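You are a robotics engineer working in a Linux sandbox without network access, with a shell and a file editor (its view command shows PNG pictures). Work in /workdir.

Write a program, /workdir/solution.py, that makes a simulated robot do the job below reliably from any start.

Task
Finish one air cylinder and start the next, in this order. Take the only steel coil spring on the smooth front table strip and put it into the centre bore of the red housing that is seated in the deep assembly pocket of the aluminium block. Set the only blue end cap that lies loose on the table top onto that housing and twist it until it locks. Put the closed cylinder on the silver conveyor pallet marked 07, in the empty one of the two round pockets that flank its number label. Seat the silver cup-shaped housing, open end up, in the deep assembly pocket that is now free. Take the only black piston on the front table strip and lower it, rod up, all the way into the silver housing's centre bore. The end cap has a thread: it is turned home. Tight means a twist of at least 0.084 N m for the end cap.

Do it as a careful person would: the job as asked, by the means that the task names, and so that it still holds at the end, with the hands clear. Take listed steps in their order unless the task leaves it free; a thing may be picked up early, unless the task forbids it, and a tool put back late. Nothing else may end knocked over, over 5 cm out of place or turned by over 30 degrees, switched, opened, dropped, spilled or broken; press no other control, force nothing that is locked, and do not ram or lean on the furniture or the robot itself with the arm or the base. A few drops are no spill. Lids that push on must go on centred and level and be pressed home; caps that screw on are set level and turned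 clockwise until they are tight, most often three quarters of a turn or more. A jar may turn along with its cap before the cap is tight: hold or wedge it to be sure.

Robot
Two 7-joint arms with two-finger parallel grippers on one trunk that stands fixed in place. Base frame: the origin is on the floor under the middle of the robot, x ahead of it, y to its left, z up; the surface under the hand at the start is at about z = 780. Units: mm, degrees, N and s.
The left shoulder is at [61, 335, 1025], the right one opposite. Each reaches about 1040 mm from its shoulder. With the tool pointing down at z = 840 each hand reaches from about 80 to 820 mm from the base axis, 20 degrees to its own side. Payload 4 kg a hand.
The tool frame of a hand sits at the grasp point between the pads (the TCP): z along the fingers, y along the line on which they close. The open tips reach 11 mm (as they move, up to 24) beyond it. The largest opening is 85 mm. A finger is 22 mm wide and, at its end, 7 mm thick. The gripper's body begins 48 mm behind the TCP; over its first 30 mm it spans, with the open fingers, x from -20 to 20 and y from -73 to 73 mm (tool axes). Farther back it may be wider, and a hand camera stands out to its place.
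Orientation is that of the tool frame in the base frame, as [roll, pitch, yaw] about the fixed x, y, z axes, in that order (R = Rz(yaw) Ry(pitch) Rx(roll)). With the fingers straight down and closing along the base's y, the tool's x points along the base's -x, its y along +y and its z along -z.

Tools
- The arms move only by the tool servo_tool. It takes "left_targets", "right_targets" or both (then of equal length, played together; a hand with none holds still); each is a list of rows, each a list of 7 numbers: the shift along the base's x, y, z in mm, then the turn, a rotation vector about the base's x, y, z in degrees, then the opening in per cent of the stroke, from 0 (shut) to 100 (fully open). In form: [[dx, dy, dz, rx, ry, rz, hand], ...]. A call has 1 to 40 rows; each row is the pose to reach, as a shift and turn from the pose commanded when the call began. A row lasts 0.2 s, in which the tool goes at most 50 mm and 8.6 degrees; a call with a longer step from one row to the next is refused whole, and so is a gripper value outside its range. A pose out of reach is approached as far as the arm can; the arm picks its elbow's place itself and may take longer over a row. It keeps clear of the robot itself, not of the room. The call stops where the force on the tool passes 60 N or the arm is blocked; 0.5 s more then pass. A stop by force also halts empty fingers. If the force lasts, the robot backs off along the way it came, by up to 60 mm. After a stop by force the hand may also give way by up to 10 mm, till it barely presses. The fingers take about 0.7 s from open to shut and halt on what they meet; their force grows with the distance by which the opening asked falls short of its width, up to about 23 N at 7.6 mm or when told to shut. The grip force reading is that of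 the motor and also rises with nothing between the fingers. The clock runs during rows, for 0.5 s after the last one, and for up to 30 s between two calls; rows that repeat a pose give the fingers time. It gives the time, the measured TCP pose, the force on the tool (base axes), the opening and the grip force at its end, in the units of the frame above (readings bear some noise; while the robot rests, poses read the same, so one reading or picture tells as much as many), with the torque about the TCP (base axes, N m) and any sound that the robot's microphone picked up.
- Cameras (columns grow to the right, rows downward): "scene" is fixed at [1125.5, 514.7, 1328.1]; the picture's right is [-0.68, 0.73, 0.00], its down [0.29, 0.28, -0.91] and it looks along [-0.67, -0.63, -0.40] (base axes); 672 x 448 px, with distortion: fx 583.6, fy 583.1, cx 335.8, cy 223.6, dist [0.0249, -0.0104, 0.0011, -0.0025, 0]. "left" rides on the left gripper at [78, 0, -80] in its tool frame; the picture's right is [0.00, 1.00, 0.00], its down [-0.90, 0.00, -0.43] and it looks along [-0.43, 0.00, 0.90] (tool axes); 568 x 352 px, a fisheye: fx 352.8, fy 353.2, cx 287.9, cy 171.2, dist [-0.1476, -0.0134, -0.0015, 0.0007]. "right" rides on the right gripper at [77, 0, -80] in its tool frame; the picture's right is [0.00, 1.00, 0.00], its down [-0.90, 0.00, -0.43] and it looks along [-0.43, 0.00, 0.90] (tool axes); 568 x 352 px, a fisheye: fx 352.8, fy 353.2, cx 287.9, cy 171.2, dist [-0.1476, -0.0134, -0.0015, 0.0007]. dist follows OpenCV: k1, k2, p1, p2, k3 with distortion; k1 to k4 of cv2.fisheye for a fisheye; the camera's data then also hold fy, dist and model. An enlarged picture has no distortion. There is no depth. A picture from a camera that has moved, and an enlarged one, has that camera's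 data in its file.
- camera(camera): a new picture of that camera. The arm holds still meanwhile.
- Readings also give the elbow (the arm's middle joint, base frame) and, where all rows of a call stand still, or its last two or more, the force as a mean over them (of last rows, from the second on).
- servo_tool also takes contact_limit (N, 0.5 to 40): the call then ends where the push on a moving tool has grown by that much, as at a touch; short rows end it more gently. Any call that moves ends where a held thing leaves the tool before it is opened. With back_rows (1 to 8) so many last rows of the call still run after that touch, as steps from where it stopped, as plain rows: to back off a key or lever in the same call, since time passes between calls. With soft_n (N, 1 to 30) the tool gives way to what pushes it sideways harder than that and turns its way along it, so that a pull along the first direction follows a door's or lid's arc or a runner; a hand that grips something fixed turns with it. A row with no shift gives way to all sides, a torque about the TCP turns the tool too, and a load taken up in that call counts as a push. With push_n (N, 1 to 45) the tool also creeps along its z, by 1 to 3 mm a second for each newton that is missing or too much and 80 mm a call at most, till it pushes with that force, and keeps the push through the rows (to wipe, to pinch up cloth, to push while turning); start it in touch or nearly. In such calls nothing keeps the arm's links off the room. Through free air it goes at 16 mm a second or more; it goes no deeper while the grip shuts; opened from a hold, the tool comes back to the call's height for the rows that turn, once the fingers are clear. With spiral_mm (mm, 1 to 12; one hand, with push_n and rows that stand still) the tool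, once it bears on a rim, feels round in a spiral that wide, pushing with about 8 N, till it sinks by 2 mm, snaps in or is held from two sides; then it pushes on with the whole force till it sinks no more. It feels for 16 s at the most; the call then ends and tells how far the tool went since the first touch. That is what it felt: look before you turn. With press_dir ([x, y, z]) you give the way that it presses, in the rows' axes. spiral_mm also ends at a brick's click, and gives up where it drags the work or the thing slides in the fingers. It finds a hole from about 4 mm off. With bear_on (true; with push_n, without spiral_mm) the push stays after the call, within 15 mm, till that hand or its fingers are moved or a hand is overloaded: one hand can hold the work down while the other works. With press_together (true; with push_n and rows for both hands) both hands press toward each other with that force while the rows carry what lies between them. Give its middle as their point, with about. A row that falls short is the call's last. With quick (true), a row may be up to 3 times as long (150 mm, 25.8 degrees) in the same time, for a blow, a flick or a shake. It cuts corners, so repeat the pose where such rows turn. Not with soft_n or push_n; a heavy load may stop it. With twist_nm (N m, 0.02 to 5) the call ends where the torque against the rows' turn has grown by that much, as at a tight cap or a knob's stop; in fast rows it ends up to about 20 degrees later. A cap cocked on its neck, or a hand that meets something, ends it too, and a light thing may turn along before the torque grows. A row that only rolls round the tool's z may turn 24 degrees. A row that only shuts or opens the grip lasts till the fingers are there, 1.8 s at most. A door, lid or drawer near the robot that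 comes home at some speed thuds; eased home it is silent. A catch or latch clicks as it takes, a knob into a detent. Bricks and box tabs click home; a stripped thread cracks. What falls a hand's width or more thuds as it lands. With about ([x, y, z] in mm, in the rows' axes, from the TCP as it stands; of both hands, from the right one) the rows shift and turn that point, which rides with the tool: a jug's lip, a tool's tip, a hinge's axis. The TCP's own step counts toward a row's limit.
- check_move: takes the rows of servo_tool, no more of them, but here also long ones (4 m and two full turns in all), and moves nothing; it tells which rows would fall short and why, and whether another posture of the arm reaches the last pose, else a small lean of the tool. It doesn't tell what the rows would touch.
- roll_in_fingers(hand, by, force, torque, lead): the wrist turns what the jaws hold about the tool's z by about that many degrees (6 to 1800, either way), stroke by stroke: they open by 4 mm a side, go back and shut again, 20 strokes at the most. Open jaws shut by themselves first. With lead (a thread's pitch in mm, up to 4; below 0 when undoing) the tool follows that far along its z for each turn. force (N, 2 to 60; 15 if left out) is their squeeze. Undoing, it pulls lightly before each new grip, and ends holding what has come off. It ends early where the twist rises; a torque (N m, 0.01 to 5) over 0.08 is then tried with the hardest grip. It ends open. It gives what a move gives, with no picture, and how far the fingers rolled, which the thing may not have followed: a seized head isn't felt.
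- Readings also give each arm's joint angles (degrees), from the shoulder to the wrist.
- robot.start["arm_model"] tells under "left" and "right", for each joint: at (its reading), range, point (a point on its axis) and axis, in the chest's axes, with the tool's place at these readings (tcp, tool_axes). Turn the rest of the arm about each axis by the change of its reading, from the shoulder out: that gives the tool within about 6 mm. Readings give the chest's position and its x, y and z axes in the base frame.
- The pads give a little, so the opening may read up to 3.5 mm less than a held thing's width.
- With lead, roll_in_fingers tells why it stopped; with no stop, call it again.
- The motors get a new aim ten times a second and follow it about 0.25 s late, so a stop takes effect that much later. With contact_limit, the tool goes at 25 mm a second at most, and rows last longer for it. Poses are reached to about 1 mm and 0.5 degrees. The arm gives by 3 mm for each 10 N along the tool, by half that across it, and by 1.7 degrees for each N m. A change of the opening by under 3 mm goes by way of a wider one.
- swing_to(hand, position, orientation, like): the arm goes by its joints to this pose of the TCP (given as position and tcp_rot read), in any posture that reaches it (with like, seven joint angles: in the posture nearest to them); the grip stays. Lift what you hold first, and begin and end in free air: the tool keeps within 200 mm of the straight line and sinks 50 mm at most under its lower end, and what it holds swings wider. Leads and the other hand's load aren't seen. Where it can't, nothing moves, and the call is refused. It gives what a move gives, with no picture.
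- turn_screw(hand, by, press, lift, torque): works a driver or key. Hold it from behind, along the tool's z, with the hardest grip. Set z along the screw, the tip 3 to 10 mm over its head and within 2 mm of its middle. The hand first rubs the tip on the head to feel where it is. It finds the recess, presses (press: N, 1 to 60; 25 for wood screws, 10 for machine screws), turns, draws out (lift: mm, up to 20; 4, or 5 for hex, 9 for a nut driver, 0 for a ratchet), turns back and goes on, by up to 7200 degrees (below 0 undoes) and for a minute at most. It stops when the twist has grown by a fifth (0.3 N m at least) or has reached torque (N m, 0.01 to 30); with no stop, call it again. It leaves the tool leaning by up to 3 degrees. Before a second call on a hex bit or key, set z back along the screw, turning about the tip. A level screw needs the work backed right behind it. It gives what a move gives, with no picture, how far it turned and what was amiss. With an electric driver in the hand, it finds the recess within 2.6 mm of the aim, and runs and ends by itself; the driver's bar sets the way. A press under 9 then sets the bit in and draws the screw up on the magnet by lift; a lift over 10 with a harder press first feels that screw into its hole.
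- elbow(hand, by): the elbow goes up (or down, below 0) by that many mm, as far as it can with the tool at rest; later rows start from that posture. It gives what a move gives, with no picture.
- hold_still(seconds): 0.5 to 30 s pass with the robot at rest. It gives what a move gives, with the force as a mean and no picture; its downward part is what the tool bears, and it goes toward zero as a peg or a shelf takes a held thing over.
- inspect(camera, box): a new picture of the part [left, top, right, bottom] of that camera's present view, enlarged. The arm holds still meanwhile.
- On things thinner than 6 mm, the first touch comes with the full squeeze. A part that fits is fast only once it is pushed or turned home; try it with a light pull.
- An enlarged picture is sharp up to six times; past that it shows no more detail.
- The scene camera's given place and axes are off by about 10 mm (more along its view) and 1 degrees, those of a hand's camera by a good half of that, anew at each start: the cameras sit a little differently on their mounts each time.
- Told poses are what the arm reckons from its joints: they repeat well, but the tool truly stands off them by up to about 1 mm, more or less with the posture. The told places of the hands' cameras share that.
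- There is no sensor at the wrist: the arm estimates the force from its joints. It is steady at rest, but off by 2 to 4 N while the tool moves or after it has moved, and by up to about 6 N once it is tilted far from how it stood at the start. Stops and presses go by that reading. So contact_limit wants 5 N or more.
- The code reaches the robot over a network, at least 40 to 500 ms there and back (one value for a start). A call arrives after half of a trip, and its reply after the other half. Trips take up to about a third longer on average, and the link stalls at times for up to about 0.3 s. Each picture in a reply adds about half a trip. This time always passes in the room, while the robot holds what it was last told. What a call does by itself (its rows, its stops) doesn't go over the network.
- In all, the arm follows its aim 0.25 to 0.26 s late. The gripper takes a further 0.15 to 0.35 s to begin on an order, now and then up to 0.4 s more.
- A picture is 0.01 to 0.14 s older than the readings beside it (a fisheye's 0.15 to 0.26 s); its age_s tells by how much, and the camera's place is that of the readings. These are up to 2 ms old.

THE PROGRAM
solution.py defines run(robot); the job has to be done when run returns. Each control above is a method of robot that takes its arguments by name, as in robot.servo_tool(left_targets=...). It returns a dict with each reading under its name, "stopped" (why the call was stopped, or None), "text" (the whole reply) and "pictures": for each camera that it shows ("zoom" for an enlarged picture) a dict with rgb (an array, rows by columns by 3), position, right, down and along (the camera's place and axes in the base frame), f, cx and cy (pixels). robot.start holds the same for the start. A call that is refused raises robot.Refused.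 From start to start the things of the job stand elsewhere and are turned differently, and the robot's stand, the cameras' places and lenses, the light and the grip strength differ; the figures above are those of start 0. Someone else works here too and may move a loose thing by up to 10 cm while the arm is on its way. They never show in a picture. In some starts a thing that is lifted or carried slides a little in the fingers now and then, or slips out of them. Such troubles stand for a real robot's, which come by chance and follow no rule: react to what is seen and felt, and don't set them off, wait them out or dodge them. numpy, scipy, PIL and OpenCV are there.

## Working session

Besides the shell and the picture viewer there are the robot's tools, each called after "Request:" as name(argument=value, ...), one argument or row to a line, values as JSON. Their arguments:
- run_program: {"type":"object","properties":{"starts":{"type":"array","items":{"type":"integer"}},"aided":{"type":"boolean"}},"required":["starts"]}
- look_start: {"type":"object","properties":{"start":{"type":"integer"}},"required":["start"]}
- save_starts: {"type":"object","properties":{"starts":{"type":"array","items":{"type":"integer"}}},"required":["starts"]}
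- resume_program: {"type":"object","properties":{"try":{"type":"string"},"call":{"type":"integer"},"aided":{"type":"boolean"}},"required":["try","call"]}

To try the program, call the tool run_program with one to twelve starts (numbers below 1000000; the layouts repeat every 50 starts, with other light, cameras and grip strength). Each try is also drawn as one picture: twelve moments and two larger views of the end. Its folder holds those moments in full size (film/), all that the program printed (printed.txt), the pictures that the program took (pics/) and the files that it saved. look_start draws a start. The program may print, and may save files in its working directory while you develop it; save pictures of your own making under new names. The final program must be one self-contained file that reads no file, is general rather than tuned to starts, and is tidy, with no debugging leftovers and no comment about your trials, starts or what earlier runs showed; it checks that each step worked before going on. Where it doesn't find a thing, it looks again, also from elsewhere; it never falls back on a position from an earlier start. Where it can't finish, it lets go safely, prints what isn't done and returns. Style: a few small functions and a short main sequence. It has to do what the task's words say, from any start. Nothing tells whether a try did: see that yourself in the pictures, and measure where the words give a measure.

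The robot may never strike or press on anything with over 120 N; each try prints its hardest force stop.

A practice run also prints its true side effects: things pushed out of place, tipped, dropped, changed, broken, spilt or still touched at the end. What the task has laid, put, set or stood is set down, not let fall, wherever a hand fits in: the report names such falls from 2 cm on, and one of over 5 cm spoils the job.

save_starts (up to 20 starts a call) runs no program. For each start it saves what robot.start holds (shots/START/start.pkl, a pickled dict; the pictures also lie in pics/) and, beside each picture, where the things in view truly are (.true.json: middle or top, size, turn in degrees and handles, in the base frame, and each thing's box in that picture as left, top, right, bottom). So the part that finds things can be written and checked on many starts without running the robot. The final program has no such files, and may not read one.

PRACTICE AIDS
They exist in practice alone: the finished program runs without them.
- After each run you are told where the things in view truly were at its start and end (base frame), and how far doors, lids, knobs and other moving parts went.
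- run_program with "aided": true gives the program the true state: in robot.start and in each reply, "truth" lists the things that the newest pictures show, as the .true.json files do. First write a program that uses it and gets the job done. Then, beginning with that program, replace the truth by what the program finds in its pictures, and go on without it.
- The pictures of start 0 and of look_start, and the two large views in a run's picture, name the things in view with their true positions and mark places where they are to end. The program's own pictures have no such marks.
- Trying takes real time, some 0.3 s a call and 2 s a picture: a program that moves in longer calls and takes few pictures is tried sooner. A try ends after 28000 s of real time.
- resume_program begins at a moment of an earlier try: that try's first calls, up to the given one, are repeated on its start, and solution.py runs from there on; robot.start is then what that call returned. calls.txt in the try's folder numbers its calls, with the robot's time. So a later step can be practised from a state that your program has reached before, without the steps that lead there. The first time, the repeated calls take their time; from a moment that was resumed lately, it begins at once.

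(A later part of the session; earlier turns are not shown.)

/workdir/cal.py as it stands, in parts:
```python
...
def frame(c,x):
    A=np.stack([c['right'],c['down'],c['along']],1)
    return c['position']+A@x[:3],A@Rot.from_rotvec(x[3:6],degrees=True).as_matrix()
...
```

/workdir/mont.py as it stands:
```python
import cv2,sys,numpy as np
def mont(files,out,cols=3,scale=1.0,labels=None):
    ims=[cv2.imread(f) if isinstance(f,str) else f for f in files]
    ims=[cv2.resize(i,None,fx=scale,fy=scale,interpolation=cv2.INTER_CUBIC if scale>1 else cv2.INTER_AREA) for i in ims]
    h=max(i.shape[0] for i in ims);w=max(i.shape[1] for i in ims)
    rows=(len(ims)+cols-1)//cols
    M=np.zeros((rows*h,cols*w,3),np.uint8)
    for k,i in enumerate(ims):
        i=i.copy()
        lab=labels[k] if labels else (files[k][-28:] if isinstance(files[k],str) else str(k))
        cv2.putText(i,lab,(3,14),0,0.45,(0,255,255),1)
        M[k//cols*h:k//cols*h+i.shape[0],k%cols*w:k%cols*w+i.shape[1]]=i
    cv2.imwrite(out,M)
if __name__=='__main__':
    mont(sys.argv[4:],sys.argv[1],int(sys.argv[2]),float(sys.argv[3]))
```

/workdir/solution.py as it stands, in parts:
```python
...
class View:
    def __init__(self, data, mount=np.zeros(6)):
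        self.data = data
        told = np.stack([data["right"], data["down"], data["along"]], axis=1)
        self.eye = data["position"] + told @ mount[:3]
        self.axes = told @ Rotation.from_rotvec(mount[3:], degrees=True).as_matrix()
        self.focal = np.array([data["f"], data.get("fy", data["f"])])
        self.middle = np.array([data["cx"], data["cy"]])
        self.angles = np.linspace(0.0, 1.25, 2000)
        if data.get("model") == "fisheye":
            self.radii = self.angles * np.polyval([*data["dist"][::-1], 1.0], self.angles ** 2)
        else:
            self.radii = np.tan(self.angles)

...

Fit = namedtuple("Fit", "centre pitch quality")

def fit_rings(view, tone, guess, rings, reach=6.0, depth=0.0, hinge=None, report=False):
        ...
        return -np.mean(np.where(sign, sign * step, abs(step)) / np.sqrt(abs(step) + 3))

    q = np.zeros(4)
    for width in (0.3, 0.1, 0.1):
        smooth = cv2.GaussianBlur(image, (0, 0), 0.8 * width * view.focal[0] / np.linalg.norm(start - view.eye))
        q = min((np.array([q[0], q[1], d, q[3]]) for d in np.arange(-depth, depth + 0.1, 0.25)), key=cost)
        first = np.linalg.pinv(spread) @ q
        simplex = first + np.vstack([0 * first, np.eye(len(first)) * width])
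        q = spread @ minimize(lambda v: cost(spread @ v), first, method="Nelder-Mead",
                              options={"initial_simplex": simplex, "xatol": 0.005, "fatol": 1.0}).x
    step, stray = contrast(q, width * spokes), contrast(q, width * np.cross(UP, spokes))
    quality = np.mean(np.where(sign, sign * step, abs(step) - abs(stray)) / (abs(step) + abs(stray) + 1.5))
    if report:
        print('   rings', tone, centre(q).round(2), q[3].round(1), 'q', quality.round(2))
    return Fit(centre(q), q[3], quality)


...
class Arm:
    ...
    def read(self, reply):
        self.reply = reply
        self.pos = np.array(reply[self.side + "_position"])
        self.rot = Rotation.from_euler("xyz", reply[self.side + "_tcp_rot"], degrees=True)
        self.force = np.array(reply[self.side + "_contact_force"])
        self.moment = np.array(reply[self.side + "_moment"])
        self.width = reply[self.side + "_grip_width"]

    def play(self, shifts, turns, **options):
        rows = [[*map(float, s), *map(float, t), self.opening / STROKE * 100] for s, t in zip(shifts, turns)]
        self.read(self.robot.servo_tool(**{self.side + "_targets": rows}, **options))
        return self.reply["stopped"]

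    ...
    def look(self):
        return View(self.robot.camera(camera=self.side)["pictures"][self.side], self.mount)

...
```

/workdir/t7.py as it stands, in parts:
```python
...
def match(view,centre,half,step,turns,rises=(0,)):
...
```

View /workdir/v/a.png

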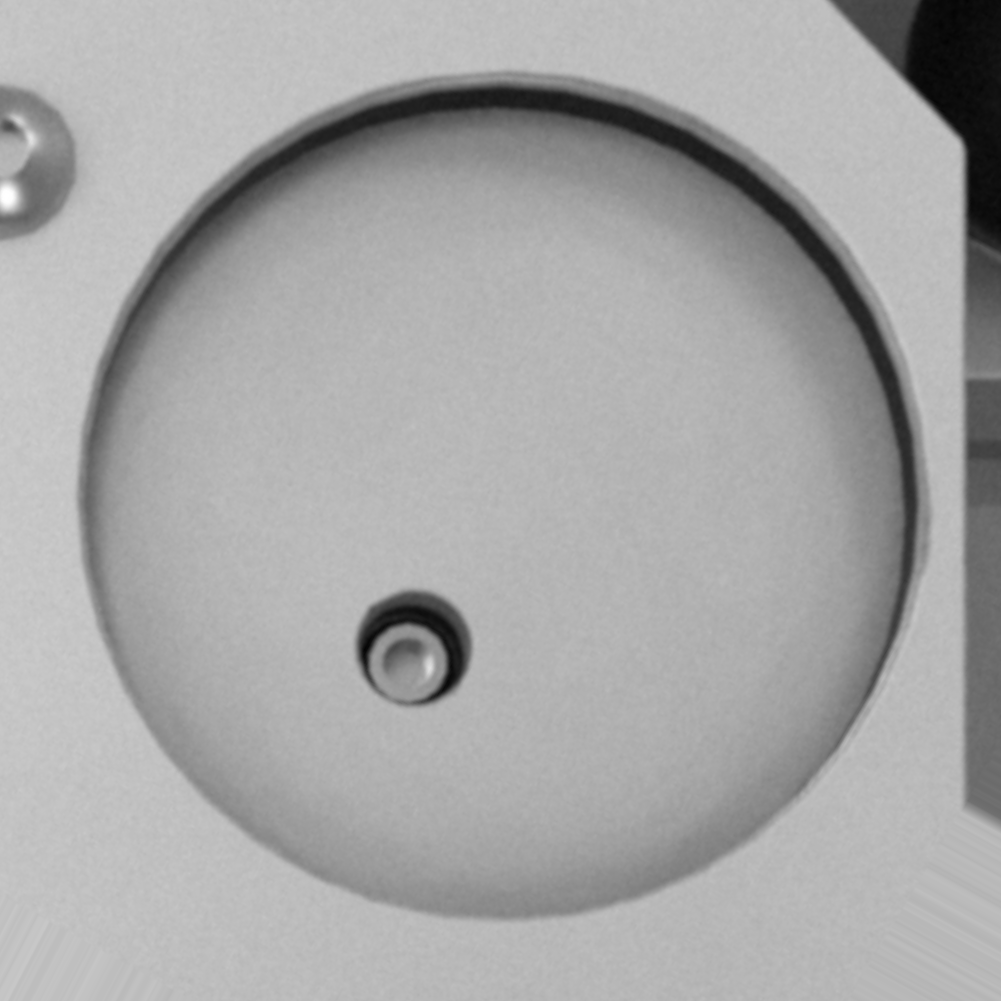

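```bash
cd /workdir && cat > main.py <<'E'
"""Closes one air cylinder, sets it on pallet 07 and starts the next one.

Every part and every seat is round, so each is found by its circular edges in a hand camera's
picture. The hands lean forward, which lengthens their reach and turns their cameras downward.
Units: mm, degrees, N.
"""
from collections import namedtuple
from itertools import product

import cv2
import numpy as np
from scipy.ndimage import maximum_filter
from scipy.optimize import least_squares, minimize
from scipy.spatial.transform import Rotation

UP = np.array([0.0, 0.0, 1.0])
TABLE = 780.0
CRUISE = TABLE + 125.0            # height of the TCP that clears the fittings on the table
STROKE = 85.0
CAMERA = np.array([77.0, 0.0, -80.0])     # in the tool frame
WRIST = np.array([0.0, 0.0, -309.5])
WRIST_RANGE = (280.0, 715.0)      # from the shoulder

# A ring is an edge: (radius, height over the thing's top, +1 / -1 / 0 where the tone
# rises / falls / changes either way outward). A fit counts from the quality `least` on.
Shape = namedtuple("Shape", "tone rings least")
RIM = [(20.0, -0.5, -1), (19.5, 0.0, -1), (17.05, 0.0, 1), (16.55, -0.5, 1),
       (12.22, -1.9, -1), (11.85, -1.5, -1), (10.65, -1.5, 1), (10.22, -1.9, 1)]
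RED_RIM = Shape("red", RIM, 0.45)
SILVER_RIM = Shape("grey", [(radius, rise, 0) for radius, rise, _ in RIM], 0.4)
BLUE_DISC = Shape("blue", [(20.0, -0.5, -1), (4.46, -0.5, 1)], 0.6)
BLACK_DISC = Shape("grey", [(9.5, -18.0, 1)], 0.8)
COILS = Shape("grey", [(7.5, -1, 0), (6.6, -1, 0), (7.5, -8, 0), (6.6, -8, 0), (6.6, -16, 0)], 0.35)
SPECK = Shape("texture", [(10.0, -8.0, -1)], 0.0)
POCKET = Shape("grey", [(21.25, 0.0, 1), (20.75, -0.5, 1)], 0.5)

# far, near: its looks from high up and from close by; bite: how far down the pads grip it.
Part = namedtuple("Part", "name far near width height bite")
SPRING = Part("spring", SPECK, COILS, 15.0, 17.0, 9.0)
CAP = Part("end cap", BLUE_DISC, BLUE_DISC, 40.0, 8.0, 7.0)
CYLINDER = Part("closed cylinder", BLUE_DISC, BLUE_DISC, 40.0, 29.3, 13.5)
HOUSING = Part("silver housing", SILVER_RIM, SILVER_RIM, 40.0, 25.0, 10.0)
PISTON = Part("piston", BLACK_DISC, BLACK_DISC, 8.0, 21.0, 8.0)
BLOCK_POCKET_DEPTH, PALLET_POCKET_DEPTH = 13.0, 4.0
POCKETS_BY_LABEL = [(59.5, 13.5, 0.0), (-59.5, 13.5, 0.0)]
TIGHT = 0.1                       # N m

Fit = namedtuple("Fit", "centre pitch quality")
Seat = namedtuple("Seat", "shape centre rot")


class Failed(Exception):
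    """The job can't go on."""


class Mishap(Failed):
    """One attempt went wrong; another may work."""


def norm(vector):
    return float(np.linalg.norm(vector))


def blur(image, sigma):
    return cv2.GaussianBlur(image, (0, 0), sigma)


def spin(angle):
    return Rotation.from_euler("z", angle, degrees=True)


def lean(heading, tilt):
    """The hand points down and by `tilt` toward `heading`, with its camera on top."""
    return Rotation.from_euler("xyz", [180, -tilt, heading], degrees=True)


def grid(centre, half, step, axes=np.eye(3)):
    ticks = np.arange(-half, half + step / 2, step)
    return centre + ticks[:, None, None] * axes[:, 0] + ticks[None, :, None] * axes[:, 1]


def tip_reach(opening):
    """How far the pads reach beyond the TCP."""
    return 24.3 - 55.5 * (1 - np.sqrt(1 - (opening / 114.3 - 0.094) ** 2))


# ---------------------------------------------------------------- pictures

class View:
    """A picture and its camera; `mount` (shift, turn) corrects the camera's told pose."""

    def __init__(self, data, mount):
        self.data = data
        told = np.stack([data["right"], data["down"], data["along"]], axis=1)
        self.eye = data["position"] + told @ mount[:3]
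        self.axes = told @ Rotation.from_rotvec(mount[3:], degrees=True).as_matrix()
        self.focal = np.array([data["f"], data.get("fy", data["f"])])
        self.middle = np.array([data["cx"], data["cy"]])
        self.angles = np.linspace(0.0, 1.25, 2000)
        if data.get("model") == "fisheye":
            self.radii = self.angles * np.polyval([*data["dist"][::-1], 1.0], self.angles ** 2)
        else:
            self.radii = np.tan(self.angles)

    def pixels(self, points):
        local = (points - self.eye) @ self.axes
        aside = np.hypot(local[..., 0], local[..., 1]) + 1e-9
        radius = np.interp(np.arctan2(aside, local[..., 2]), self.angles, self.radii)
        return self.middle + self.focal * local[..., :2] * (radius / aside)[..., None]

    def ray(self, pixel):
        flat = (pixel - self.middle) / self.focal
        angle = np.interp(norm(flat), self.radii, self.angles)
        return self.axes @ [*(flat / (norm(flat) + 1e-9) * np.sin(angle)), np.cos(angle)]

    def scale(self, point):
        """Pixels to the mm at that point."""
        return self.focal[0] / norm(point - self.eye)

    def tone(self, name):
        red, green, blue = np.moveaxis(self.data["rgb"].astype(np.float32), -1, 0)
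        grey = (red + green + blue) / 3
        if name == "texture":
            return 20 * blur(np.minimum(abs(blur(grey, 0.7) - blur(grey, 1.5)), 3), 2.5)
        return {"grey": grey, "red": red - green, "blue": blue - red}[name]

    def sample(self, image, points):
        at = self.pixels(points).astype(np.float32)
        return cv2.remap(image, at[..., 0], at[..., 1], cv2.INTER_LINEAR, borderMode=cv2.BORDER_REPLICATE)


def ring_peaks(view, shape, centre, reach, step):
    """The (score, place) pairs, best first, where the edges round a place match the shape."""
    margin = int(shape.rings[0][0] / step) + 3
    half = (int(reach / step) + margin) * step
    offset = np.mgrid[-margin:margin + 1, -margin:margin + 1]
    distance = np.hypot(*offset) + 1e-9
    outward = (offset[0] + 1j * offset[1]) / distance
    image = blur(view.tone(shape.tone), 0.9 * step * view.scale(centre))
    votes = 0.0
    for radius, rise, sign in shape.rings:
        gx, gy = np.gradient(view.sample(image, grid(centre + rise * UP, half, step)))
        size = np.hypot(gx, gy) + 1e-6
        order = 1 if sign else 2
        field = ((gx + 1j * gy) / size) ** order * size / (size + 2 * np.median(size) + 0.3)
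        weight = np.exp(-0.5 * ((distance - radius / step) / 0.7) ** 2)
        kernel = outward ** order * weight / weight.sum() * (sign or 1) / len(shape.rings)
        for part in (np.real, np.imag):
            votes = votes + cv2.filter2D(np.float32(part(field)), -1, np.float32(part(kernel)))
    inner = np.s_[margin:-margin, margin:-margin]
    votes, places = votes[inner], grid(centre, half, step)[inner]
    peak = votes == maximum_filter(votes, 25)
    return sorted(zip(votes[peak], places[peak]), key=lambda pair: -pair[0])


def fit_rings(view, shape, guess, reach=10.0, depth=0.0, hinge=None):
    """Fits the shape within `reach` of the guess and `depth` of its height, pitched about `hinge`."""
    image = view.tone(shape.tone)
    seeds = [ring_peaks(view, shape, guess + rise * UP, reach, 0.25)[0]
             for rise in np.linspace(-depth, depth, 2 * int(depth / 5) + 3)[1:-1]]
    start = max(seeds, key=lambda seed: seed[0])[1]
    sight = (view.eye - start) / (view.eye - start)[2]
    spokes = spin(np.arange(0, 360, 2.4)[:, None]).apply([1.0, 0.0, 0.0])
    radius, rise, sign = np.array(shape.rings).T[:, :, None]
    edge = radius[..., None] * spokes + rise[..., None] * UP
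    spread = np.diag([1.0, 1.0, 5.0, 15.0])[:, [True, True, depth > 0, hinge is not None]]

    def centre(q):
        return start + [q[0], q[1], 0.0] + q[2] * sight

    def contrast(q, across):
        axes = np.eye(3) if hinge is None else cv2.Rodrigues(np.radians(q[3]) * hinge)[0]
        return (view.sample(smooth, centre(q) + (edge + across) @ axes.T)
                - view.sample(smooth, centre(q) + (edge - across) @ axes.T))

    def cost(q):
        step = contrast(q, width * spokes)
        return -np.mean(np.where(sign, sign * step, abs(step)) / np.sqrt(abs(step) + 3))

    q = np.zeros(4)
    for width in (0.3, 0.1, 0.1):
        smooth = blur(image, 0.8 * width * view.scale(start))
        q = min((np.array([q[0], q[1], d, q[3]]) for d in np.arange(-depth, depth + 0.1, 0.25)), key=cost)
        first = np.linalg.pinv(spread) @ q
        simplex = first + np.vstack([0 * first, np.eye(len(first)) * width])
        q = spread @ minimize(lambda v: cost(spread @ v), first, method="Nelder-Mead",
                              options={"initial_simplex": simplex, "xatol": 0.005, "fatol": 1.0}).x
    step, stray = contrast(q, width * spokes), contrast(q, width * np.cross(UP, spokes))
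    agree = np.where(sign, sign * step, abs(step) - abs(stray))
    return Fit(centre(q), q[3], np.mean(agree / (abs(step) + abs(stray) + 1.5)))


def find_pad(view, arm, side):
    """Matches the outline of one black finger pad: (picture, pixel, the place that it shows)."""
    end = tip_reach(arm.width)
    edge = [(6 + 5 * np.cos(a), end - 5 + 5 * np.sin(a)) for a in np.linspace(0, np.pi / 2, 7)]
    corners = [(way * x, side * (arm.width / 2 + y), z)
               for x, z in edge + [(11.0, end - 37.0)] for way in (1, -1) for y in (0.0, 1.6)]
    place = arm.pos + arm.rot.apply([0.0, side * arm.width / 2, end - 5.0])
    outline = view.pixels(arm.pos + arm.rot.apply(corners)) - view.pixels(place)
    anchor = np.ceil(-outline.min(axis=0)).astype(int) + 2
    mask = np.zeros(np.ceil(outline.max(axis=0) + anchor + 3).astype(int)[::-1] * 4, np.uint8)
    cv2.fillConvexPoly(mask, cv2.convexHull(np.round((outline + anchor) * 4 + 1.5).astype(np.int32)), 255)
    mask = cv2.resize(mask, None, fx=0.25, fy=0.25, interpolation=cv2.INTER_AREA).astype(np.float32)
    bend = cv2.Laplacian(blur(np.log(view.tone("grey") + 40), 1.5), cv2.CV_32F)
    score = cv2.filter2D(bend, -1, mask, anchor=tuple(map(int, anchor)), borderType=cv2.BORDER_CONSTANT)
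    return view.data, np.array(cv2.minMaxLoc(score)[3], float), place


def solve_mount(pads, sightings=(), landmark=np.zeros(3)):
    """The camera's mount, and a landmark's place, from the pads and sightings of that landmark."""
    def misfit(q):
        errors = [q[3:6] * 0.1, (q[6:] - landmark) * 0.01]
        for data, pixel, place in [*pads, *[(*sighting, q[6:]) for sighting in sightings]]:
            view = View(data, q[:6])
            errors.append(np.cross(view.ray(pixel), place - view.eye))
        return np.concatenate(errors)

    return np.split(least_squares(misfit, [0.0] * 6 + list(landmark)).x, [6])


def draw_label(step):
    """The label of pallet 07, with `step` mm to the pixel; it reads along the first index."""
    label = np.full((130, 500), 255, np.uint8)
    arrow = np.array([(0, -22), (30, -22), (30, -50), (70, 0), (30, 50), (30, 22), (0, 22)])
    cv2.fillPoly(label, [arrow + (tail, 65) for tail in (20, 100, 330, 410)], 0)
    cv2.ellipse(label, (214, 65), (22, 37), 0, 0, 360, 0, 15)
    cv2.polylines(label, [np.array([(260, 29), (306, 29), (284, 68), (275, 102)])], False, 0, 15)
    return cv2.resize(np.float32(label[::-1].T), None, fx=0.1 / step, fy=0.1 / step, interpolation=cv2.INTER_AREA)


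def match_label(view, guess, half, step, turns, rises):
    """The best match of that label: its middle, its turn and the likeness of its worse digit."""
    image, label, matches = view.tone("grey"), draw_label(step), []
    sight = (view.eye - guess) / (view.eye - guess)[2]
    digits = [np.s_[int(first / step):int((first + 7) / step)] for first in (18, 25)]
    for turn, rise in product(turns, rises):
        places = grid(guess + rise * sight, half, step, spin(turn).as_matrix())
        plan = view.sample(image, places)
        _, score, _, (j, i) = cv2.minMaxLoc(cv2.matchTemplate(plan, label, cv2.TM_CCOEFF_NORMED))
        box = np.s_[i:i + label.shape[0], j:j + label.shape[1]]
        likeness = min(cv2.matchTemplate(plan[box][d], label[d], cv2.TM_CCOEFF_NORMED).item() for d in digits)
        matches.append((score, places[box].mean(axis=(0, 1)), turn, likeness))
    return max(matches, key=lambda match: match[0])[1:]


# ---------------------------------------------------------------- arms

class Arm:
    """One arm: `aim` and `aim_rot` are its commanded pose, `pos` and `rot` the measured one."""

    def __init__(self, robot, side, tilt):
        self.robot, self.side, self.tilt = robot, side, tilt
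        self.sign = 1 if side == "left" else -1
        self.shoulder = np.array([61.0, 335.0 * self.sign, 1025.0])
        self.mount, self.pads = np.zeros(6), []
        self.read(robot.start)
        self.aim, self.aim_rot, self.opening = self.pos, self.rot, STROKE
        self.first_pos, self.first_rot = self.pos, self.rot

    def read(self, reply):
        self.pos = np.array(reply[self.side + "_position"])
        self.rot = Rotation.from_euler("xyz", reply[self.side + "_tcp_rot"], degrees=True)
        self.force = np.array(reply[self.side + "_contact_force"])
        self.moment = np.array(reply[self.side + "_moment"])
        self.width = reply[self.side + "_grip_width"]

    def play(self, shifts, turns, **options):
        """Runs these rows; True if they ran to their end, False after a touch that was allowed for."""
        rows = [[*map(float, s), *map(float, t), self.opening / STROKE * 100] for s, t in zip(shifts, turns)]
        reply = self.robot.servo_tool(**{self.side + "_targets": rows}, **options)
        self.read(reply)
        trouble = reply["stopped"] or ("out of reach" if "out of reach" in reply["text"] else None)
        if trouble:
            self.aim, self.aim_rot = self.pos, self.rot
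            if not options or "left the tool" in trouble:
                raise Mishap(f"the {self.side} arm stopped: {trouble}")
            return False
        self.aim = self.aim + shifts[-1]
        self.aim_rot = Rotation.from_rotvec(turns[-1], degrees=True) * self.aim_rot
        return True

    def move(self, pos, rot=None, speed=150.0, rest=1, **options):
        """A straight move that starts and ends gently."""
        shift = pos - self.aim
        turn = np.zeros(3) if rot is None else (rot * self.aim_rot.inv()).as_rotvec(degrees=True)
        count = int(max(norm(shift) / (0.2 * speed), norm(turn) / 5.4)) + 1
        share = (1 - np.cos(np.pi * np.minimum(np.arange(1, count + rest + 1) / count, 1)))[:, None] / 2
        return self.play(share * shift, share * turn, **options)

    def lower(self, drop):
        return self.move(self.aim - drop * UP, speed=20.0, contact_limit=8.0)

    def travel(self, pos, rot):
        """Goes there, over the fittings unless it is close by."""
        if norm((pos - self.aim)[:2]) > 60:
            height = max(CRUISE, pos[2], self.aim[2])
            self.move(np.array([*self.aim[:2], height]), rest=0)
            self.move(np.array([*pos[:2], height]), rot, rest=0)
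        self.move(pos, rot, rest=2)

    def settle(self, pos):
        """Works off what the measured position lacks."""
        for _ in range(3):
            if abs(pos - self.pos).max() > 0.3:
                self.move(self.aim + 0.7 * (pos - self.pos))

    def orbit(self, centre, angle):
        """Turns the hand about the upright line through `centre`."""
        turns = spin(np.linspace(0, angle, int(np.ceil(abs(angle) / 5)) + 1)[1:, None])
        self.play(turns.apply(self.aim - centre) + centre - self.aim, turns.as_rotvec(degrees=True))

    def grip(self, opening):
        self.opening = float(opening)
        self.move(self.aim, rest=3)

    def reaches(self, pos, rot):
        return WRIST_RANGE[0] < norm(pos + rot.apply(WRIST) - self.shoulder) < WRIST_RANGE[1]

    def stance(self, point, swerve=0.0):
        """A lean of the hand in which it can look at the point and grip there."""
        bearing = np.degrees(np.arctan2(*(point - self.shoulder)[1::-1])) + swerve
        for turn in sorted(range(-120, 121, 10), key=abs):
            rot = lean(bearing + turn, self.tilt)
            if self.reaches(point + 15 * UP, rot) and self.reaches(self.viewpoint(point, rot), rot):
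                return rot
        raise Mishap(f"the {self.side} arm doesn't reach {point.round()}")

    def viewpoint(self, point, rot, height=170.0):
        """Where the TCP stands when the camera sees the point just ahead of a held part."""
        sight = rot.apply([-0.38, 0.0, 0.92])
        return point + sight * height / sight[2] - rot.apply(CAMERA)

    def look(self):
        return View(self.robot.camera(camera=self.side)["pictures"][self.side], self.mount)

    def zoom(self, point, radius):
        first = View(self.robot.start["pictures"][self.side], self.mount)
        point = self.first_pos + (self.first_rot * self.rot.inv()).apply(point - self.pos)
        size = np.array(first.data["rgb"].shape[1::-1])
        half = min(radius * first.scale(point), size[1] / 2)
        middle = np.clip(first.pixels(point), half, size - half)
        box = [int(v) for v in (*(middle - half), *(middle + half))]
        return View(self.robot.inspect(camera=self.side, box=box)["pictures"]["zoom"], self.mount)

    def park(self):
        self.travel(np.array([430.0, 420.0 * self.sign, 1080.0]), lean(0, 25))


# ---------------------------------------------------------------- finding things

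def get_ready(arm, place):
    """Turns the camera to the outside of the hand and finds its mount from the open pads."""
    arm.move(np.array([420.0, 240.0 * arm.sign, 1130.0]), lean(-90 * arm.sign, 0))
    arm.move(np.array(place), lean(0, 25), rest=2)
    pictures = {side: arm.zoom(arm.pos + arm.rot.apply([0, side * 42, 10]), 20).data for side in (1, -1)}
    for _ in range(3):
        arm.pads = [find_pad(View(data, arm.mount), arm, side) for side, data in pictures.items()]
        arm.mount = solve_mount(arm.pads)[0]


def triangulate(arm, seat):
    """Sights the seat from several sides, which gives its place and the rest of the camera's mount."""
    sightings = []
    for height, offset in ((240, (0, 0, 0)), (180, (-50, 45, 0)), (180, (-50, -45, 0)), (160, (0, 0, 0))):
        arm.move(arm.viewpoint(seat.centre + offset, seat.rot, height), seat.rot, rest=2)
        view = arm.zoom(seat.centre, 28)
        fit = fit_rings(view, seat.shape, seat.centre, reach=6.0, depth=4.0)
        if fit.quality > seat.shape.least:
            sightings.append((view.data, view.pixels(fit.centre)))
    arm.mount, centre = solve_mount(arm.pads, sightings, seat.centre)
    return seat._replace(centre=centre)


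def measure(arm, shape, guess, rot, depth=0.0):
    """The middle of a round thing's top as seen from close by, or None if it isn't there."""
    for _ in range(3):
        arm.travel(arm.viewpoint(guess, rot), rot)
        fit = fit_rings(arm.zoom(guess, shape.rings[0][0] + 10), shape, guess, depth=depth)
        if fit.quality < shape.least:
            break
        if norm((fit.centre - guess)[:2]) < 4:
            return fit.centre
        guess = np.array([*fit.centre[:2], guess[2]])
    return None


def search(arm, far, near, height, stations, depth=0.0):
    """Looks down from one station after another for a thing whose top is at about that height."""
    for station in stations:
        below = np.array([*station[:2], height])
        rot = arm.stance(below)
        arm.travel(arm.viewpoint(below, rot, 280.0), rot)
        for _, place in ring_peaks(arm.look(), far, below, 200.0, 1.0)[:3]:
            fit = fit_rings(arm.zoom(place, near.rings[0][0] + 20), near, place, depth=depth)
            if fit.quality > 0.6 * near.least:
                top = measure(arm, near, fit.centre, arm.stance(place), depth)
                if top is not None:
                    return top
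                arm.travel(arm.viewpoint(below, rot, 280.0), rot)
    return None


def find_red_housing(arm):
    stations = [(730, -160), (730, -320), (700, 0), (550, -160)]
    top = search(arm, RED_RIM, RED_RIM, TABLE + 50, stations, depth=10.0)
    if top is None:
        raise Failed("no red housing is to be seen in the block")
    return triangulate(arm, Seat(RED_RIM, top, arm.stance(top)))


def find_part(arm, part):
    stations = [(430, -130), (430, -300), (430, 0), (300, -130), (300, -300), (600, -130), (600, -300)]
    if part is CAP:
        stations = [(720, -220), (720, -100), (600, -220)] + stations
    top = search(arm, part.far, part.near, TABLE + part.height, stations, depth=4.0 * (part.width > 30))
    if top is None:
        raise Failed(f"no upright {part.name} is to be seen on the table")
    return top


def find_pallet_pocket(arm):
    """Reads the pallet's label and gives the empty one of the two pockets beside it."""
    rot = lean(-20, 35)
    for station in ((730, 230), (850, 230), (730, 380), (580, 230)):
        guess = np.array([*station, TABLE + 150])
        arm.travel(arm.viewpoint(guess, rot, 270.0), rot)
        label, turn, _ = match_label(arm.look(), guess, 200, 1.0, range(0, 360, 10), (-30, 0, 30))
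        label, turn, likeness = match_label(arm.zoom(label, 40), label, 40, 0.25,
                                            range(turn - 6, turn + 7, 2), range(-24, 25, 4))
        if likeness < 0.8:
            continue
        for place in label + spin(turn).apply(POCKETS_BY_LABEL):
            view = arm.zoom(place, 36)
            fit = fit_rings(view, POCKET, place, depth=10.0)
            colour = view.sample(view.tone("red"), grid(place, 20, 1.0))
            if fit.quality > POCKET.least and colour.mean() < 15:
                return triangulate(arm, Seat(POCKET, fit.centre, arm.stance(fit.centre, -25.0)))
    raise Failed("no empty pocket is to be seen beside a label 07")


# ---------------------------------------------------------------- handling parts

def grip_point(top, rot, width, bite, back=4.0):
    """The TCP at which the pads' lowest corners are `bite` under the top and `back` behind its middle."""
    ahead = np.cross(UP, rot.apply([0, 1, 0]))
    return top - bite * UP - back * ahead - rot.apply([-11.0, 0.0, tip_reach(width)])


def grasp(arm, part, goal, rot):
    """Comes down round the part and shuts the fingers on it."""
    arm.grip(part.width + 13)
    arm.move(goal + (part.bite + 5) * UP, rot, speed=80.0)
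    if not arm.lower(part.bite + 5):
        raise Mishap(f"the fingers met something beside the {part.name}")
    arm.settle(goal)
    arm.grip(part.width - 8)
    if abs(arm.width - part.width) > 3:
        raise Mishap(f"the fingers missed the {part.name}")


def see_held(arm, part, hold):
    guess = arm.pos + arm.rot.apply(hold)
    view = arm.zoom(guess, part.near.rings[0][0] + 10)
    fit = fit_rings(view, part.near, guess, reach=6.0, depth=4.0, hinge=arm.rot.apply([0, 1, 0]))
    return fit._replace(centre=arm.rot.inv().apply(fit.centre - arm.pos))


def pick(arm, part, top):
    """Lifts the part and gives the middle of its top in the tool frame."""
    rot = arm.aim_rot
    grasp(arm, part, grip_point(top, rot, part.width, part.bite), rot)
    hold = arm.rot.inv().apply(top - arm.pos) * [1, 0, 1]
    see_held(arm, part, hold)
    arm.move(arm.aim + 30 * UP, speed=50.0)
    return hold


def place(arm, part, hold, seat, release):
    """Lowers the held part into the seat until its top is `release` above it, and lets go."""
    centre = measure(arm, seat.shape, seat.centre, seat.rot)
    if centre is None:
        raise Failed(f"the seat for the {part.name} is not to be seen")
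    see_held(arm, part, hold)
    goal = centre + release * UP - arm.rot.apply(hold)
    drop = part.height + 3 - release
    arm.move(np.array([*goal[:2], arm.aim[2]]), speed=80.0)
    arm.move(goal + drop * UP, speed=50.0)
    arm.settle(goal + drop * UP)
    arm.lower(drop + 0.5)
    arm.grip(part.width + 7)
    arm.move(arm.aim + 35 * UP, speed=80.0)


def put(arm, part, seat, rise, release=None, top=None):
    """Takes the part to the seat and checks that it sits there, its top `rise` above it."""
    goal = seat.centre + rise * UP
    top = find_part(arm, part) if top is None else measure(arm, part.near, top, arm.stance(top), 4.0)
    place(arm, part, pick(arm, part, top), seat, rise if release is None else release)
    top = measure(arm, part.near, goal, seat.rot, 4.0)
    print(part.name, None if top is None else (top - goal).round(1))
    return goal


def twist_cap(arm, top):
    """Turns the cap clockwise by its flange, pressing down so that the block holds the housing."""
    first = spin(30) * arm.stance(top)
    for stroke in range(6):
        goal = grip_point(top, first, CAP.width, 3.0, back=2.0)
        grasp(arm, CAP, goal, first)
        arm.move(arm.aim - 12 * UP, speed=15.0, rest=2)
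        twists = []
        for _ in range(12):
            arm.orbit(top, -5)
            twists.append(arm.moment[2])
        print(np.mean(twists), arm.force, arm.pos[2] - goal[2])
        arm.move(arm.aim + 12 * UP, speed=15.0)
        arm.grip(CAP.width + 13)
        arm.move(arm.aim + 12 * UP)
        if stroke >= 2 and np.mean(twists) > TIGHT:
            return
    raise Failed("the end cap doesn't get tight")


def run(robot):
    left, right = Arm(robot, "left", 50.0), Arm(robot, "right", 25.0)
    get_ready(left, (450, 420, 1120))
    get_ready(right, (450, -180, 980))
    pallet = find_pallet_pocket(left)
    left.park()
    rim = find_red_housing(right)
    put(right, SPRING, rim, -1.0, release=SPRING.bite + 1.5)
    cap = put(right, CAP, rim, CYLINDER.height - HOUSING.height)
    twist_cap(right, cap)
    right.park()
    put(left, CYLINDER, pallet, CYLINDER.height - PALLET_POCKET_DEPTH, top=cap)
    left.park()
    proud = HOUSING.height - BLOCK_POCKET_DEPTH
    put(right, HOUSING, Seat(POCKET, rim.centre - proud * UP, rim.rot), proud)
    put(right, PISTON, rim._replace(shape=SILVER_RIM), -1.0, release=PISTON.bite + 1.5)
    right.park()
E
cat > tail.py <<'E'


# ======== debug hooks
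import pickle, traceback
np.set_printoptions(suppress=True, linewidth=200, legacy='1.25')
_LOG=[];_FITS=[];_S={'n':0,'pic':0}
def _log(*a): _LOG.append(f"[{_S['n']} t{_S.get('t',0):.0f}] "+' '.join(str(x) for x in a))
def _nm(shape): return next((k for k,v in globals().items() if v is shape and k.isupper()),shape.tone)
_print=print
def print(*a): _log('PRINT',*a);_print(*a)
_fit=fit_rings
def fit_rings(view,shape,guess,*a,**k):
    f=_fit(view,shape,guess,*a,**k);st=[s.name for s in traceback.extract_stack() if not s.name.startswith(('_','<'))][-3:-1]
    _log('  fit#%d'%len(_FITS),'/'.join(st),_nm(shape),'pic',_S['pic'],f.centre.round(1),'d',(f.centre-guess).round(1),'pitch %.1f q %.2f'%(f.pitch,f.quality))
    _FITS.append(dict(data={k:v for k,v in view.data.items() if k!='rgb'},pic=_S['pic'],mount=view.mount,shape=_nm(shape),guess=guess,a=a,k=k,fit=tuple(f),by=st,truth=_S.get('truth')));return f
_vi=View.__init__
def _v(self,data,mount): _vi(self,data,mount);self.mount=mount
View.__init__=_v
def _near(p,r=60):
    return [(t['name'][:9],t['centre'][:2],t['foot_top_z'],t['yaw'],t['tilt']) for t in _S.get('truth') or [] if 'centre' in t and 'tilt' in t and t['name'] in('coil spring','end cap','cylinder housing','piston') and norm((np.array(t['centre'])-p)[:2])<r]
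def _wrap(name):
    f=getattr(Arm,name)
    def _w(self,*a,**k):
        r=f(self,*a,**k);_log('   ',name,a if name!='settle' else (self.pos-a[0]).round(1),'' if r is None else r,'pos',self.pos,'err',(self.pos-self.aim).round(1),'F',self.force,'w',self.width,_near(self.pos,30) if name!='settle' else '');return r
    setattr(Arm,name,_w)
for _n in('lower','grip','settle'): _wrap(_n)
def _wrapf(name):
    f=globals()[name]
    def _w(*a,**k):
        _log(name,*[x.name for x in a if isinstance(x,Part)],*[x.side for x in a if isinstance(x,Arm)]);r=f(*a,**k)
        if name in('triangulate','get_ready'): _log('  mount',a[0].mount.round(2),r and r.centre.round(1))
        if name=='see_held': _log('  held',r,_near(a[0].pos,30),a[0].pos)
        return r
    globals()[name]=_w
for _n in('get_ready','triangulate','find_part','find_red_housing','find_pallet_pocket','pick','place','twist_cap','see_held'):
    if _n in globals(): _wrapf(_n)
class _Robot:
    def __init__(s,r): s.r=r;s.start=r.start;s.Refused=r.Refused
    def __getattr__(s,n):
        def _c(**k):
            r=getattr(s.r,n)(**k);_S['n']+=1;_S['t']=r.get('time_s',_S.get('t',0))
            if r.get('pictures'): _S['pic']=_S['n']
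            if r.get('truth'): _S['truth']=r['truth']
            x=[l for l in r['text'].split('\n') if not l.startswith(('left_','right_','chest','time'))]
            if n=='servo_tool' and (r['stopped'] or any(w in r['text'] for w in('sound','reach','thud','click'))): _log('  !!',r['stopped'],x,r['left_position'],r['right_position'])
            return r
        return _c
_run=run
def run(robot):
    try: _run(_Robot(robot))
    except Exception: print(traceback.format_exc()[-600:])
    open('log.txt','w').write('\n'.join(_LOG)+'\n');pickle.dump(_FITS,open('fits.pkl','wb'))
E
cat main.py tail.py > solution.py; python3 -c "import solution"
```

```text
(no output)
```

Request:
run_program(
  starts=[4],
  aided=true,
)

```text
start 4: the program ran to its end; ended at 133 s after 104 calls; force stops 0; side effects: housing in block is still touched; cap is still touched; picture: runs/012_start4/film.png
truly, at the start (base frame, mm): coil spring middle [420.0, 13.0, 788.0], turned -90.0 degrees; housing in block top [794.0, -102.0, 810.0], turned -90.0 degrees; cylinder housing middle [794.0, -102.0, 819.0], turned -40.0 degrees; rear right pocket of pallet seven top [782.0, 263.0, 936.0], turned -90.0 degrees; cylinder housing middle [435.0, -112.0, 792.0], turned 157.0 degrees; deep assembly pocket top [794.0, -102.0, 807.0], turned -90.0 degrees; piston middle [420.0, -187.0, 790.0], turned -90.0 degrees; housing silver top [435.0, -112.0, 783.0], turned 46.0 degrees; cylinder housing middle [663.0, 263.0, 948.0], turned -35.0 degrees
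truly, at the end (base frame, mm): housing in block top [794.0, -101.0, 813.0], turned -89.0 degrees; cylinder housing middle [796.0, -102.0, 823.0], turned -38.0 degrees; rear right pocket of pallet seven top [782.0, 263.0, 936.0], turned -90.0 degrees; cylinder housing middle [435.0, -112.0, 792.0], turned 157.0 degrees; deep assembly pocket top [794.0, -102.0, 807.0], turned -90.0 degrees; piston middle [420.0, -187.0, 790.0], turned -90.0 degrees; housing silver top [435.0, -112.0, 783.0], turned 46.0 degrees; end cap middle [797.0, -103.0, 835.0], turned -86.0 degrees; piston middle [795.0, -103.0, 823.0], turned -90.0 degrees; duct cover middle [747.0, -24.0, 809.0], turned -90.0 degrees; coil spring middle [834.0, -282.0, 806.0], turned -90.0 degrees; spring slide middle [834.0, -325.0, 796.0], slid to 0.0 (shut 0.0, open 80.0); plate clamp knob middle [903.0, 136.0, 793.0], turned to 0.0 degrees (shut 0.0, open 360.0); duct cover middle [747.0, -375.0, 809.0], turned -90.0 degrees; round inductor middle [998.0, -293.0, 828.0], turned -70.0 degrees; conveyor clamp knob middle [866.0, 188.0, 792.0], turned to 0.0 degrees (shut 0.0, open 360.0)
truly, parts that move: conveyor clamp knob turns from 0 (shut) to 360 (open) degrees: 0 at the start, 0 to 0 on the way, 0 at the end; plate clamp knob turns from 0 (shut) to 360 (open) degrees: 0 at the start, 0 to 0 on the way, 0 at the end; spring slide slides from 0 (shut) to 80 (open) mm: 0 at the start, 0 to 0 on the way, 0 at the end; outer left cupboard door turns from 0 (shut) to 100 (open) degrees: 0 at the start, 0 to 0 on the way, 0 at the end
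spring [-0.6  0.6  2.4]
end cap [ 0.6 -0.2  2.1]
ution.py", line 534, in run
    twist_cap(right, cap)
    ~~~~~~~~~^^^^^^^^^^^^
  File "solution.py", line 571, in _w
    _log(name,*[x.name for x in a if isinstance(x,Part)],*[x.side for x in a if isinstance(x,Arm)]);r=f(*a,**k)
                                                                                                      ~^^^^^^^^
  File "solution.py", line 510, in twist_cap
    grasp(arm, CAP, goal, first)
    ~~~~~^^^^^^^^^^^^^^^^^^^^^^^
  File "solution.py", line 459, in grasp
    raise Mishap(f"the fingers missed the {part.name}")
<run_path>.Mishap: the fingers missed the end cap
```

```bash
cd /workdir && cut -c1-330 runs/012_start4/log.txt; ls runs/012_start4/pics | grep png | tr '\n' ' '
```

```text
[0 t0] get_ready left
[4 t9]   mount [-3.63  2.46 -3.41  0.    0.07  0.25] None
[4 t9] get_ready right
[8 t18]   mount [ 3.88 -0.6  -2.92  0.    0.1   0.36] None
[8 t18] find_pallet_pocket left
[14 t23]   fit#0 run/find_pallet_pocket POCKET pic 14 [781.8 262.  940. ] d [-3.5  0.3 -2. ] pitch 0.0 q 0.86
[14 t23] triangulate left
[16 t28]   fit#1 find_pallet_pocket/triangulate POCKET pic 16 [781.6 262.1 940.1] d [-0.2  0.1  0.1] pitch 0.0 q 0.88
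[18 t30]   fit#2 find_pallet_pocket/triangulate POCKET pic 18 [781.7 262.  940. ] d [-0.1  0.   0. ] pitch 0.0 q 0.85
[20 t32]   fit#3 find_pallet_pocket/triangulate POCKET pic 20 [782.1 262.5 939.9] d [ 0.3  0.5 -0.1] pitch 0.0 q 0.87
[22 t33]   fit#4 find_pallet_pocket/triangulate POCKET pic 22 [781.3 262.3 940.4] d [-0.5  0.2  0.3] pitch 0.0 q 0.88
[22 t33]   mount [-3.84  2.33 -3.36 -0.07  0.15  0.21] [780.8 262.5 941. ]
[25 t39] find_red_housing right
[30 t43]   fit#5 find_red_housing/search RED_RIM pic 30 [ 794.  -102.   834.2] d [-1.  -1.   4.2] pitch 0.0 q 0.83
[34 t48]   fit#6 search/measure RED_RIM pic 34 [ 794.4 -102.   833.3] d [ 0.4  0.  -0.9] pitch 0.0 q 0.84
[34 t48] triangulate right
[36 t51]   fit#7 find_red_housing/triangulate RED_RIM pic 36 [ 794.3 -101.9  834. ] d [-0.   0.1  0.8] pitch 0.0 q 0.84
[38 t52]   fit#8 find_red_housing/triangulate RED_RIM pic 38 [ 794.1 -101.6  833.1] d [-0.3  0.4 -0.2] pitch 0.0 q 0.82
[40 t54]   fit#9 find_red_housing/triangulate RED_RIM pic 40 [ 794.1 -102.2  833.5] d [-0.3 -0.1  0.3] pitch 0.0 q 0.82
[42 t56]   fit#10 find_red_housing/triangulate RED_RIM pic 42 [ 794.4 -102.1  834.1] d [ 0.  -0.   0.8] pitch 0.0 q 0.83
[42 t56]   mount [ 3.58 -0.6  -2.94  0.    0.23  0.36] [ 794.5 -102.   832.2]
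[42 t56] find_part spring right
[47 t62]   fit#11 find_part/search COILS pic 47 [420.4  13.7 797. ] d [ 0.4 -0.3  0. ] pitch 0.0 q 0.49
[51 t67]   fit#12 search/measure COILS pic 51 [419.5  13.2 797. ] d [-0.9 -0.4  0. ] pitch 0.0 q 0.62
[51 t67] pick spring right
[52 t70]     grip (28.0,)  pos [388.7 -16.6 862. ] err [-0.5  0.1  0. ] F [-0.7 -1.3 -1.6] w 28.1 []
[54 t73]     lower (14.0,) True pos [416.4  10.3 814.7] err [-0.   0.   0.1] F [-1.1 -1.   0.9] w 28.1 [('coil spri', [420.0, 13.0], [780.0, 797.0], -90.0, 0)]
[54 t73]     settle [-0.   0.   0.1]  pos [416.4  10.3 814.7] err [-0.   0.   0.1] F [-1.1 -1.   0.9] w 28.1 
[55 t75]     grip (7.0,)  pos [416.4  10.4 815. ] err [-0.   0.1  0.4] F [-0.9 -0.7  1.2] w 14.8 [('coil spri', [419.0, 14.0], [780.0, 797.0], -90.0, 0)]
[55 t75] see_held spring right
[56 t75]   fit#13 pick/see_held COILS pic 56 [419.4  14.  800.3] d [-0.1  0.7  3.3] pitch -0.4 q 0.51
[56 t75]   held Fit(centre=array([-2.01686758, -0.56945932, 15.2758039 ]), pitch=-0.4451612154664673, quality=0.5133820569932891) [('coil spri', [419.0, 14.0], [780.0, 797.0], -90.0, 0)] [416.4  10.4 815. ]
[57 t76] place spring right
[61 t82]   fit#14 place/measure RED_RIM pic 61 [ 794.6 -102.   832.2] d [ 0.1 -0.   0. ] pitch 0.0 q 0.83
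[61 t82] see_held spring right
[62 t82]   fit#15 place/see_held COILS pic 62 [ 756.1 -113.8  880.8] d [-0.6 -0.   1.3] pitch -0.6 q 0.54
[62 t82]   held Fit(centre=array([-3.80847414, -0.13389219, 16.68700275]), pitch=-0.6284833247080717, quality=0.5443959078171224) [('coil spri', [756.0, -114.0], [864.0, 881.0], -104.0, 0)] [ 752.7 -115.   897.5]
[66 t87]     settle [ 0.  -0.1  0.1]  pos [ 790.6 -103.3  870.3] err [0.  0.  0.4] F [-1.3 -2.  -2. ] w 14.8 
[67 t88]     lower (10.0,) True pos [ 790.4 -103.2  860.1] err [-0.2  0.1  0.2] F [ 0.1 -1.1 -1.4] w 14.8 [('coil spri', [794.0, -102.0], [826.0, 844.0], -104.0, 0), ('cylinder ', [794.0, -102.0], [807.0, 832.0], -40.0, 0), ('piston', [794.0, -102.0], [810.0, 831.0], -90.0, 0)]
[68 t90]     grip (22.0,)  pos [ 790.4 -103.2  860.2] err [-0.2  0.1  0.3] F [-0.5 -0.7 -1.8] w 22.0 [('coil spri', [794.0, -102.0], [814.0, 831.0], -109.0, 0), ('cylinder ', [794.0, -102.0], [807.0, 832.0], -40.0, 0), ('piston', [794.0, -102.0], [810.0, 831.0], -90.0, 0)]
[71 t93]   fit#16 put/measure COILS pic 71 [ 793.8 -101.4  833.6] d [-0.6  0.6  2.4] pitch 0.0 q 0.71
[71 t93] PRINT spring [-0.6  0.6  2.4]
[71 t93] find_part end cap right
[76 t97]   fit#17 find_part/search BLUE_DISC pic 76 [ 687.5 -169.9  788.2] d [-0.5 -0.9  0.2] pitch 0.0 q 0.94
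[78 t99]   fit#18 search/measure BLUE_DISC pic 78 [ 687.7 -170.   788.6] d [ 0.2 -0.2  0.3] pitch 0.0 q 0.94
[78 t99] pick end cap right
[79 t102]     grip (53.0,)  pos [ 645.2 -180.8  853.9] err [-0.2  0.2  0.7] F [ 0.  -1.1  0.3] w 52.9 []
[81 t105]     lower (12.0,) True pos [ 684.1 -170.7  806.9] err [-0.2  0.2  0.3] F [-1.5  0.3 -0.9] w 52.9 [('end cap', [687.0, -170.0], [780.0, 788.0], -90.0, 0)]
[84 t108]     settle [-0.3  0.1  0.5]  pos [ 684.  -170.8  807.1] err [-0.6  0.7  0.6] F [-1.4 -0.1 -1.7] w 52.9 
[85 t109]     grip (32.0,)  pos [ 684.  -170.8  807.1] err [-0.6  0.7  0.6] F [-1.5 -0.5 -2.6] w 39.6 [('end cap', [687.0, -170.0], [780.0, 788.0], -89.0, 0)]
[85 t109] see_held end cap right
[86 t109]   fit#19 pick/see_held BLUE_DISC pic 86 [ 687.1 -169.9  786.9] d [-0.5 -0.1 -1.6] pitch -2.1 q 0.88
[86 t109]   held Fit(centre=array([-5.58613097, -0.02445641, 19.6337736 ]), pitch=-2.1081793445922514, quality=0.877298297555182) [('end cap', [687.0, -170.0], [780.0, 788.0], -89.0, 0)] [ 684.  -170.8  807.1]
[87 t111] place end cap right
[91 t115]   fit#20 place/measure RED_RIM pic 91 [ 794.4 -102.1  832.2] d [-0.1 -0.1  0. ] pitch 0.0 q 0.83
[91 t115] see_held end cap right
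[92 t115]   fit#21 place/see_held BLUE_DISC pic 92 [ 755.3 -113.7  877.9] d [-0.7  0.  -1. ] pitch -1.9 q 0.87
[92 t115]   held Fit(centre=array([-5.42957876, -0.22335343, 18.94890892]), pitch=-1.9462032558339235, quality=0.8654463867877098) [('end cap', [756.0, -114.0], [870.0, 879.0], -87.0, 0)] [ 752.5 -114.8  897.4]
[94 t118]     settle [-0.2  0.3  0. ]  pos [ 790.6 -102.9  861.7] err [-0.2  0.3  0. ] F [ 0.3 -1.  -1.3] w 39.6 
[95 t120]     lower (7.199999999999999,) True pos [ 791.4 -102.7  858.7] err [0.6 0.5 4.2] F [-2.6 -2.6  2.7] w 39.6 [('coil spri', [794.0, -102.0], [814.0, 831.0], -109.0, 0), ('cylinder ', [795.0, -102.0], [807.0, 832.0], -40.0, 0), ('end cap', [795.0, -101.0], [832.0, 840.0], -87.0, 0), ('piston', [795.0, -102.0], [810.0, 831
[96 t122]     grip (47.0,)  pos [ 791.4 -102.7  858.9] err [0.6 0.5 4.4] F [-2.1 -2.5 -2.5] w 47.5 [('coil spri', [794.0, -102.0], [814.0, 831.0], -109.0, 0), ('cylinder ', [795.0, -102.0], [807.0, 832.0], -40.0, 0), ('end cap', [795.0, -102.0], [827.0, 843.0], -87.0, 8), ('piston', [795.0, -102.0], [810.0, 831.0], -90.0, 0)]
[99 t124]   fit#22 put/measure BLUE_DISC pic 99 [ 795.1 -102.2  838.5] d [ 0.6 -0.2  2.1] pitch 0.0 q 0.93
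[99 t124] PRINT end cap [ 0.6 -0.2  2.1]
[99 t124] twist_cap right
[100 t126]     grip (53.0,)  pos [ 752.9 -115.1  901.9] err [-0.   0.1  0.5] F [-0.3 -2.7 -3.1] w 53.6 []
[102 t130]     lower (12.0,) True pos [ 793.1 -103.2  858.3] err [-0.3 -0.1 -0.2] F [-1.5 -0.2  1.1] w 53.6 [('coil spri', [794.0, -102.0], [814.0, 831.0], -109.0, 0), ('cylinder ', [795.0, -102.0], [807.0, 832.0], -40.0, 0), ('end cap', [795.0, -102.0], [827.0, 843.0], -87.0, 8), ('piston', [795.0, -102.0], [810.0, 831.0], -90.
[103 t130]     settle [-0.2  0.   0.2]  pos [ 793.2 -103.1  858.7] err [-0.5 -0.   0.1] F [-0.9  0.4  0.8] w 53.6 
[104 t132]     grip (32.0,)  pos [ 793.8 -102.5  862.1] err [0.1 0.6 3.5] F [-1.6 -0.7  2.9] w 32.8 [('coil spri', [796.0, -103.0], [816.0, 835.0], -108.0, 10), ('cylinder ', [796.0, -102.0], [807.0, 839.0], -38.0, 10), ('end cap', [797.0, -103.0], [827.0, 844.0], -86.0, 10), ('piston', [795.0, -103.0], [811.0, 836.0], -90.0, 10
[104 t132] PRINT ution.py", line 534, in run
    twist_cap(right, cap)
    ~~~~~~~~~^^^^^^^^^^^^
  File "solution.py", line 571, in _w
    _log(name,*[x.name for x in a if isinstance(x,Part)],*[x.side for x in a if isinstance(x,Arm)]);r=f(*a,**k)
                                                                                                      ~^^^^^^^^
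  File "solution.py", line 510, in twist_cap
    grasp(arm, CAP, goal, first)
    ~~~~~^^^^^^^^^^^^^^^^^^^^^^^
  File "solution.py", line 459, in grasp
    raise Mishap(f"the fingers missed the {part.name}")
<run_path>.Mishap: the fingers missed the end cap

000_left.png 000_right.png 000_scene.png 004_zoom.png 005_zoom.png 009_zoom.png 010_zoom.png 014_left.png 015_zoom.png 017_zoom.png 019_zoom.png 022_zoom.png 024_zoom.png 026_zoom.png 035_right.png 036_zoom.png 041_zoom.png 043_zoom.png 045_zoom.png 048_zoom.png 050_zoom.png 055_right.png 056_zoom.png 061_zoom.png 067_zoom.png 073_zoom.png 074_zoom.png 085_zoom.png 090_right.png 091_zoom.png 093_zoom.png 103_zoom.png 108_zoom.png 109_zoom.png 118_zoom.png 
```

```bash
cd /workdir && P=runs/012_start4/pics; python3 mont.py v/a.png 3 0.8 $P/061_zoom.png $P/074_zoom.png $P/085_zoom.png $P/108_zoom.png $P/109_zoom.png $P/118_zoom.png; head -30 runs/012_start4/calls.txt | cut -c1-150; grep -n "" runs/012_start4/calls.txt | sed -n 92,100p | cut -c1-150
```

```text
1 4.2 s servo_tool
2 8.8 s servo_tool
3 8.8 s inspect
4 8.9 s inspect
5 13.4 s servo_tool
6 18.0 s servo_tool
7 18.0 s inspect
8 18.2 s inspect
9 19.2 s servo_tool
10 21.7 s servo_tool
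11 22.9 s servo_tool
12 23.0 s camera
13 24.6 s inspect
14 25.6 s inspect
15 27.9 s servo_tool
16 27.9 s inspect
17 29.6 s servo_tool
18 29.7 s inspect
19 31.6 s servo_tool
20 31.7 s inspect
21 33.4 s servo_tool
22 33.4 s inspect
23 35.1 s servo_tool
24 37.9 s servo_tool
25 39.0 s servo_tool
26 39.8 s servo_tool
27 42.0 s servo_tool
28 43.1 s servo_tool
29 43.2 s camera
30 43.6 s inspect
92:92 115.3 s inspect
93:93 116.8 s servo_tool
94:94 118.3 s servo_tool
95:95 119.5 s servo_tool
96:96 121.5 s servo_tool
97:97 122.9 s servo_tool
98:98 124.2 s servo_tool
99:99 124.3 s inspect
100:100 126.0 s servo_tool
```

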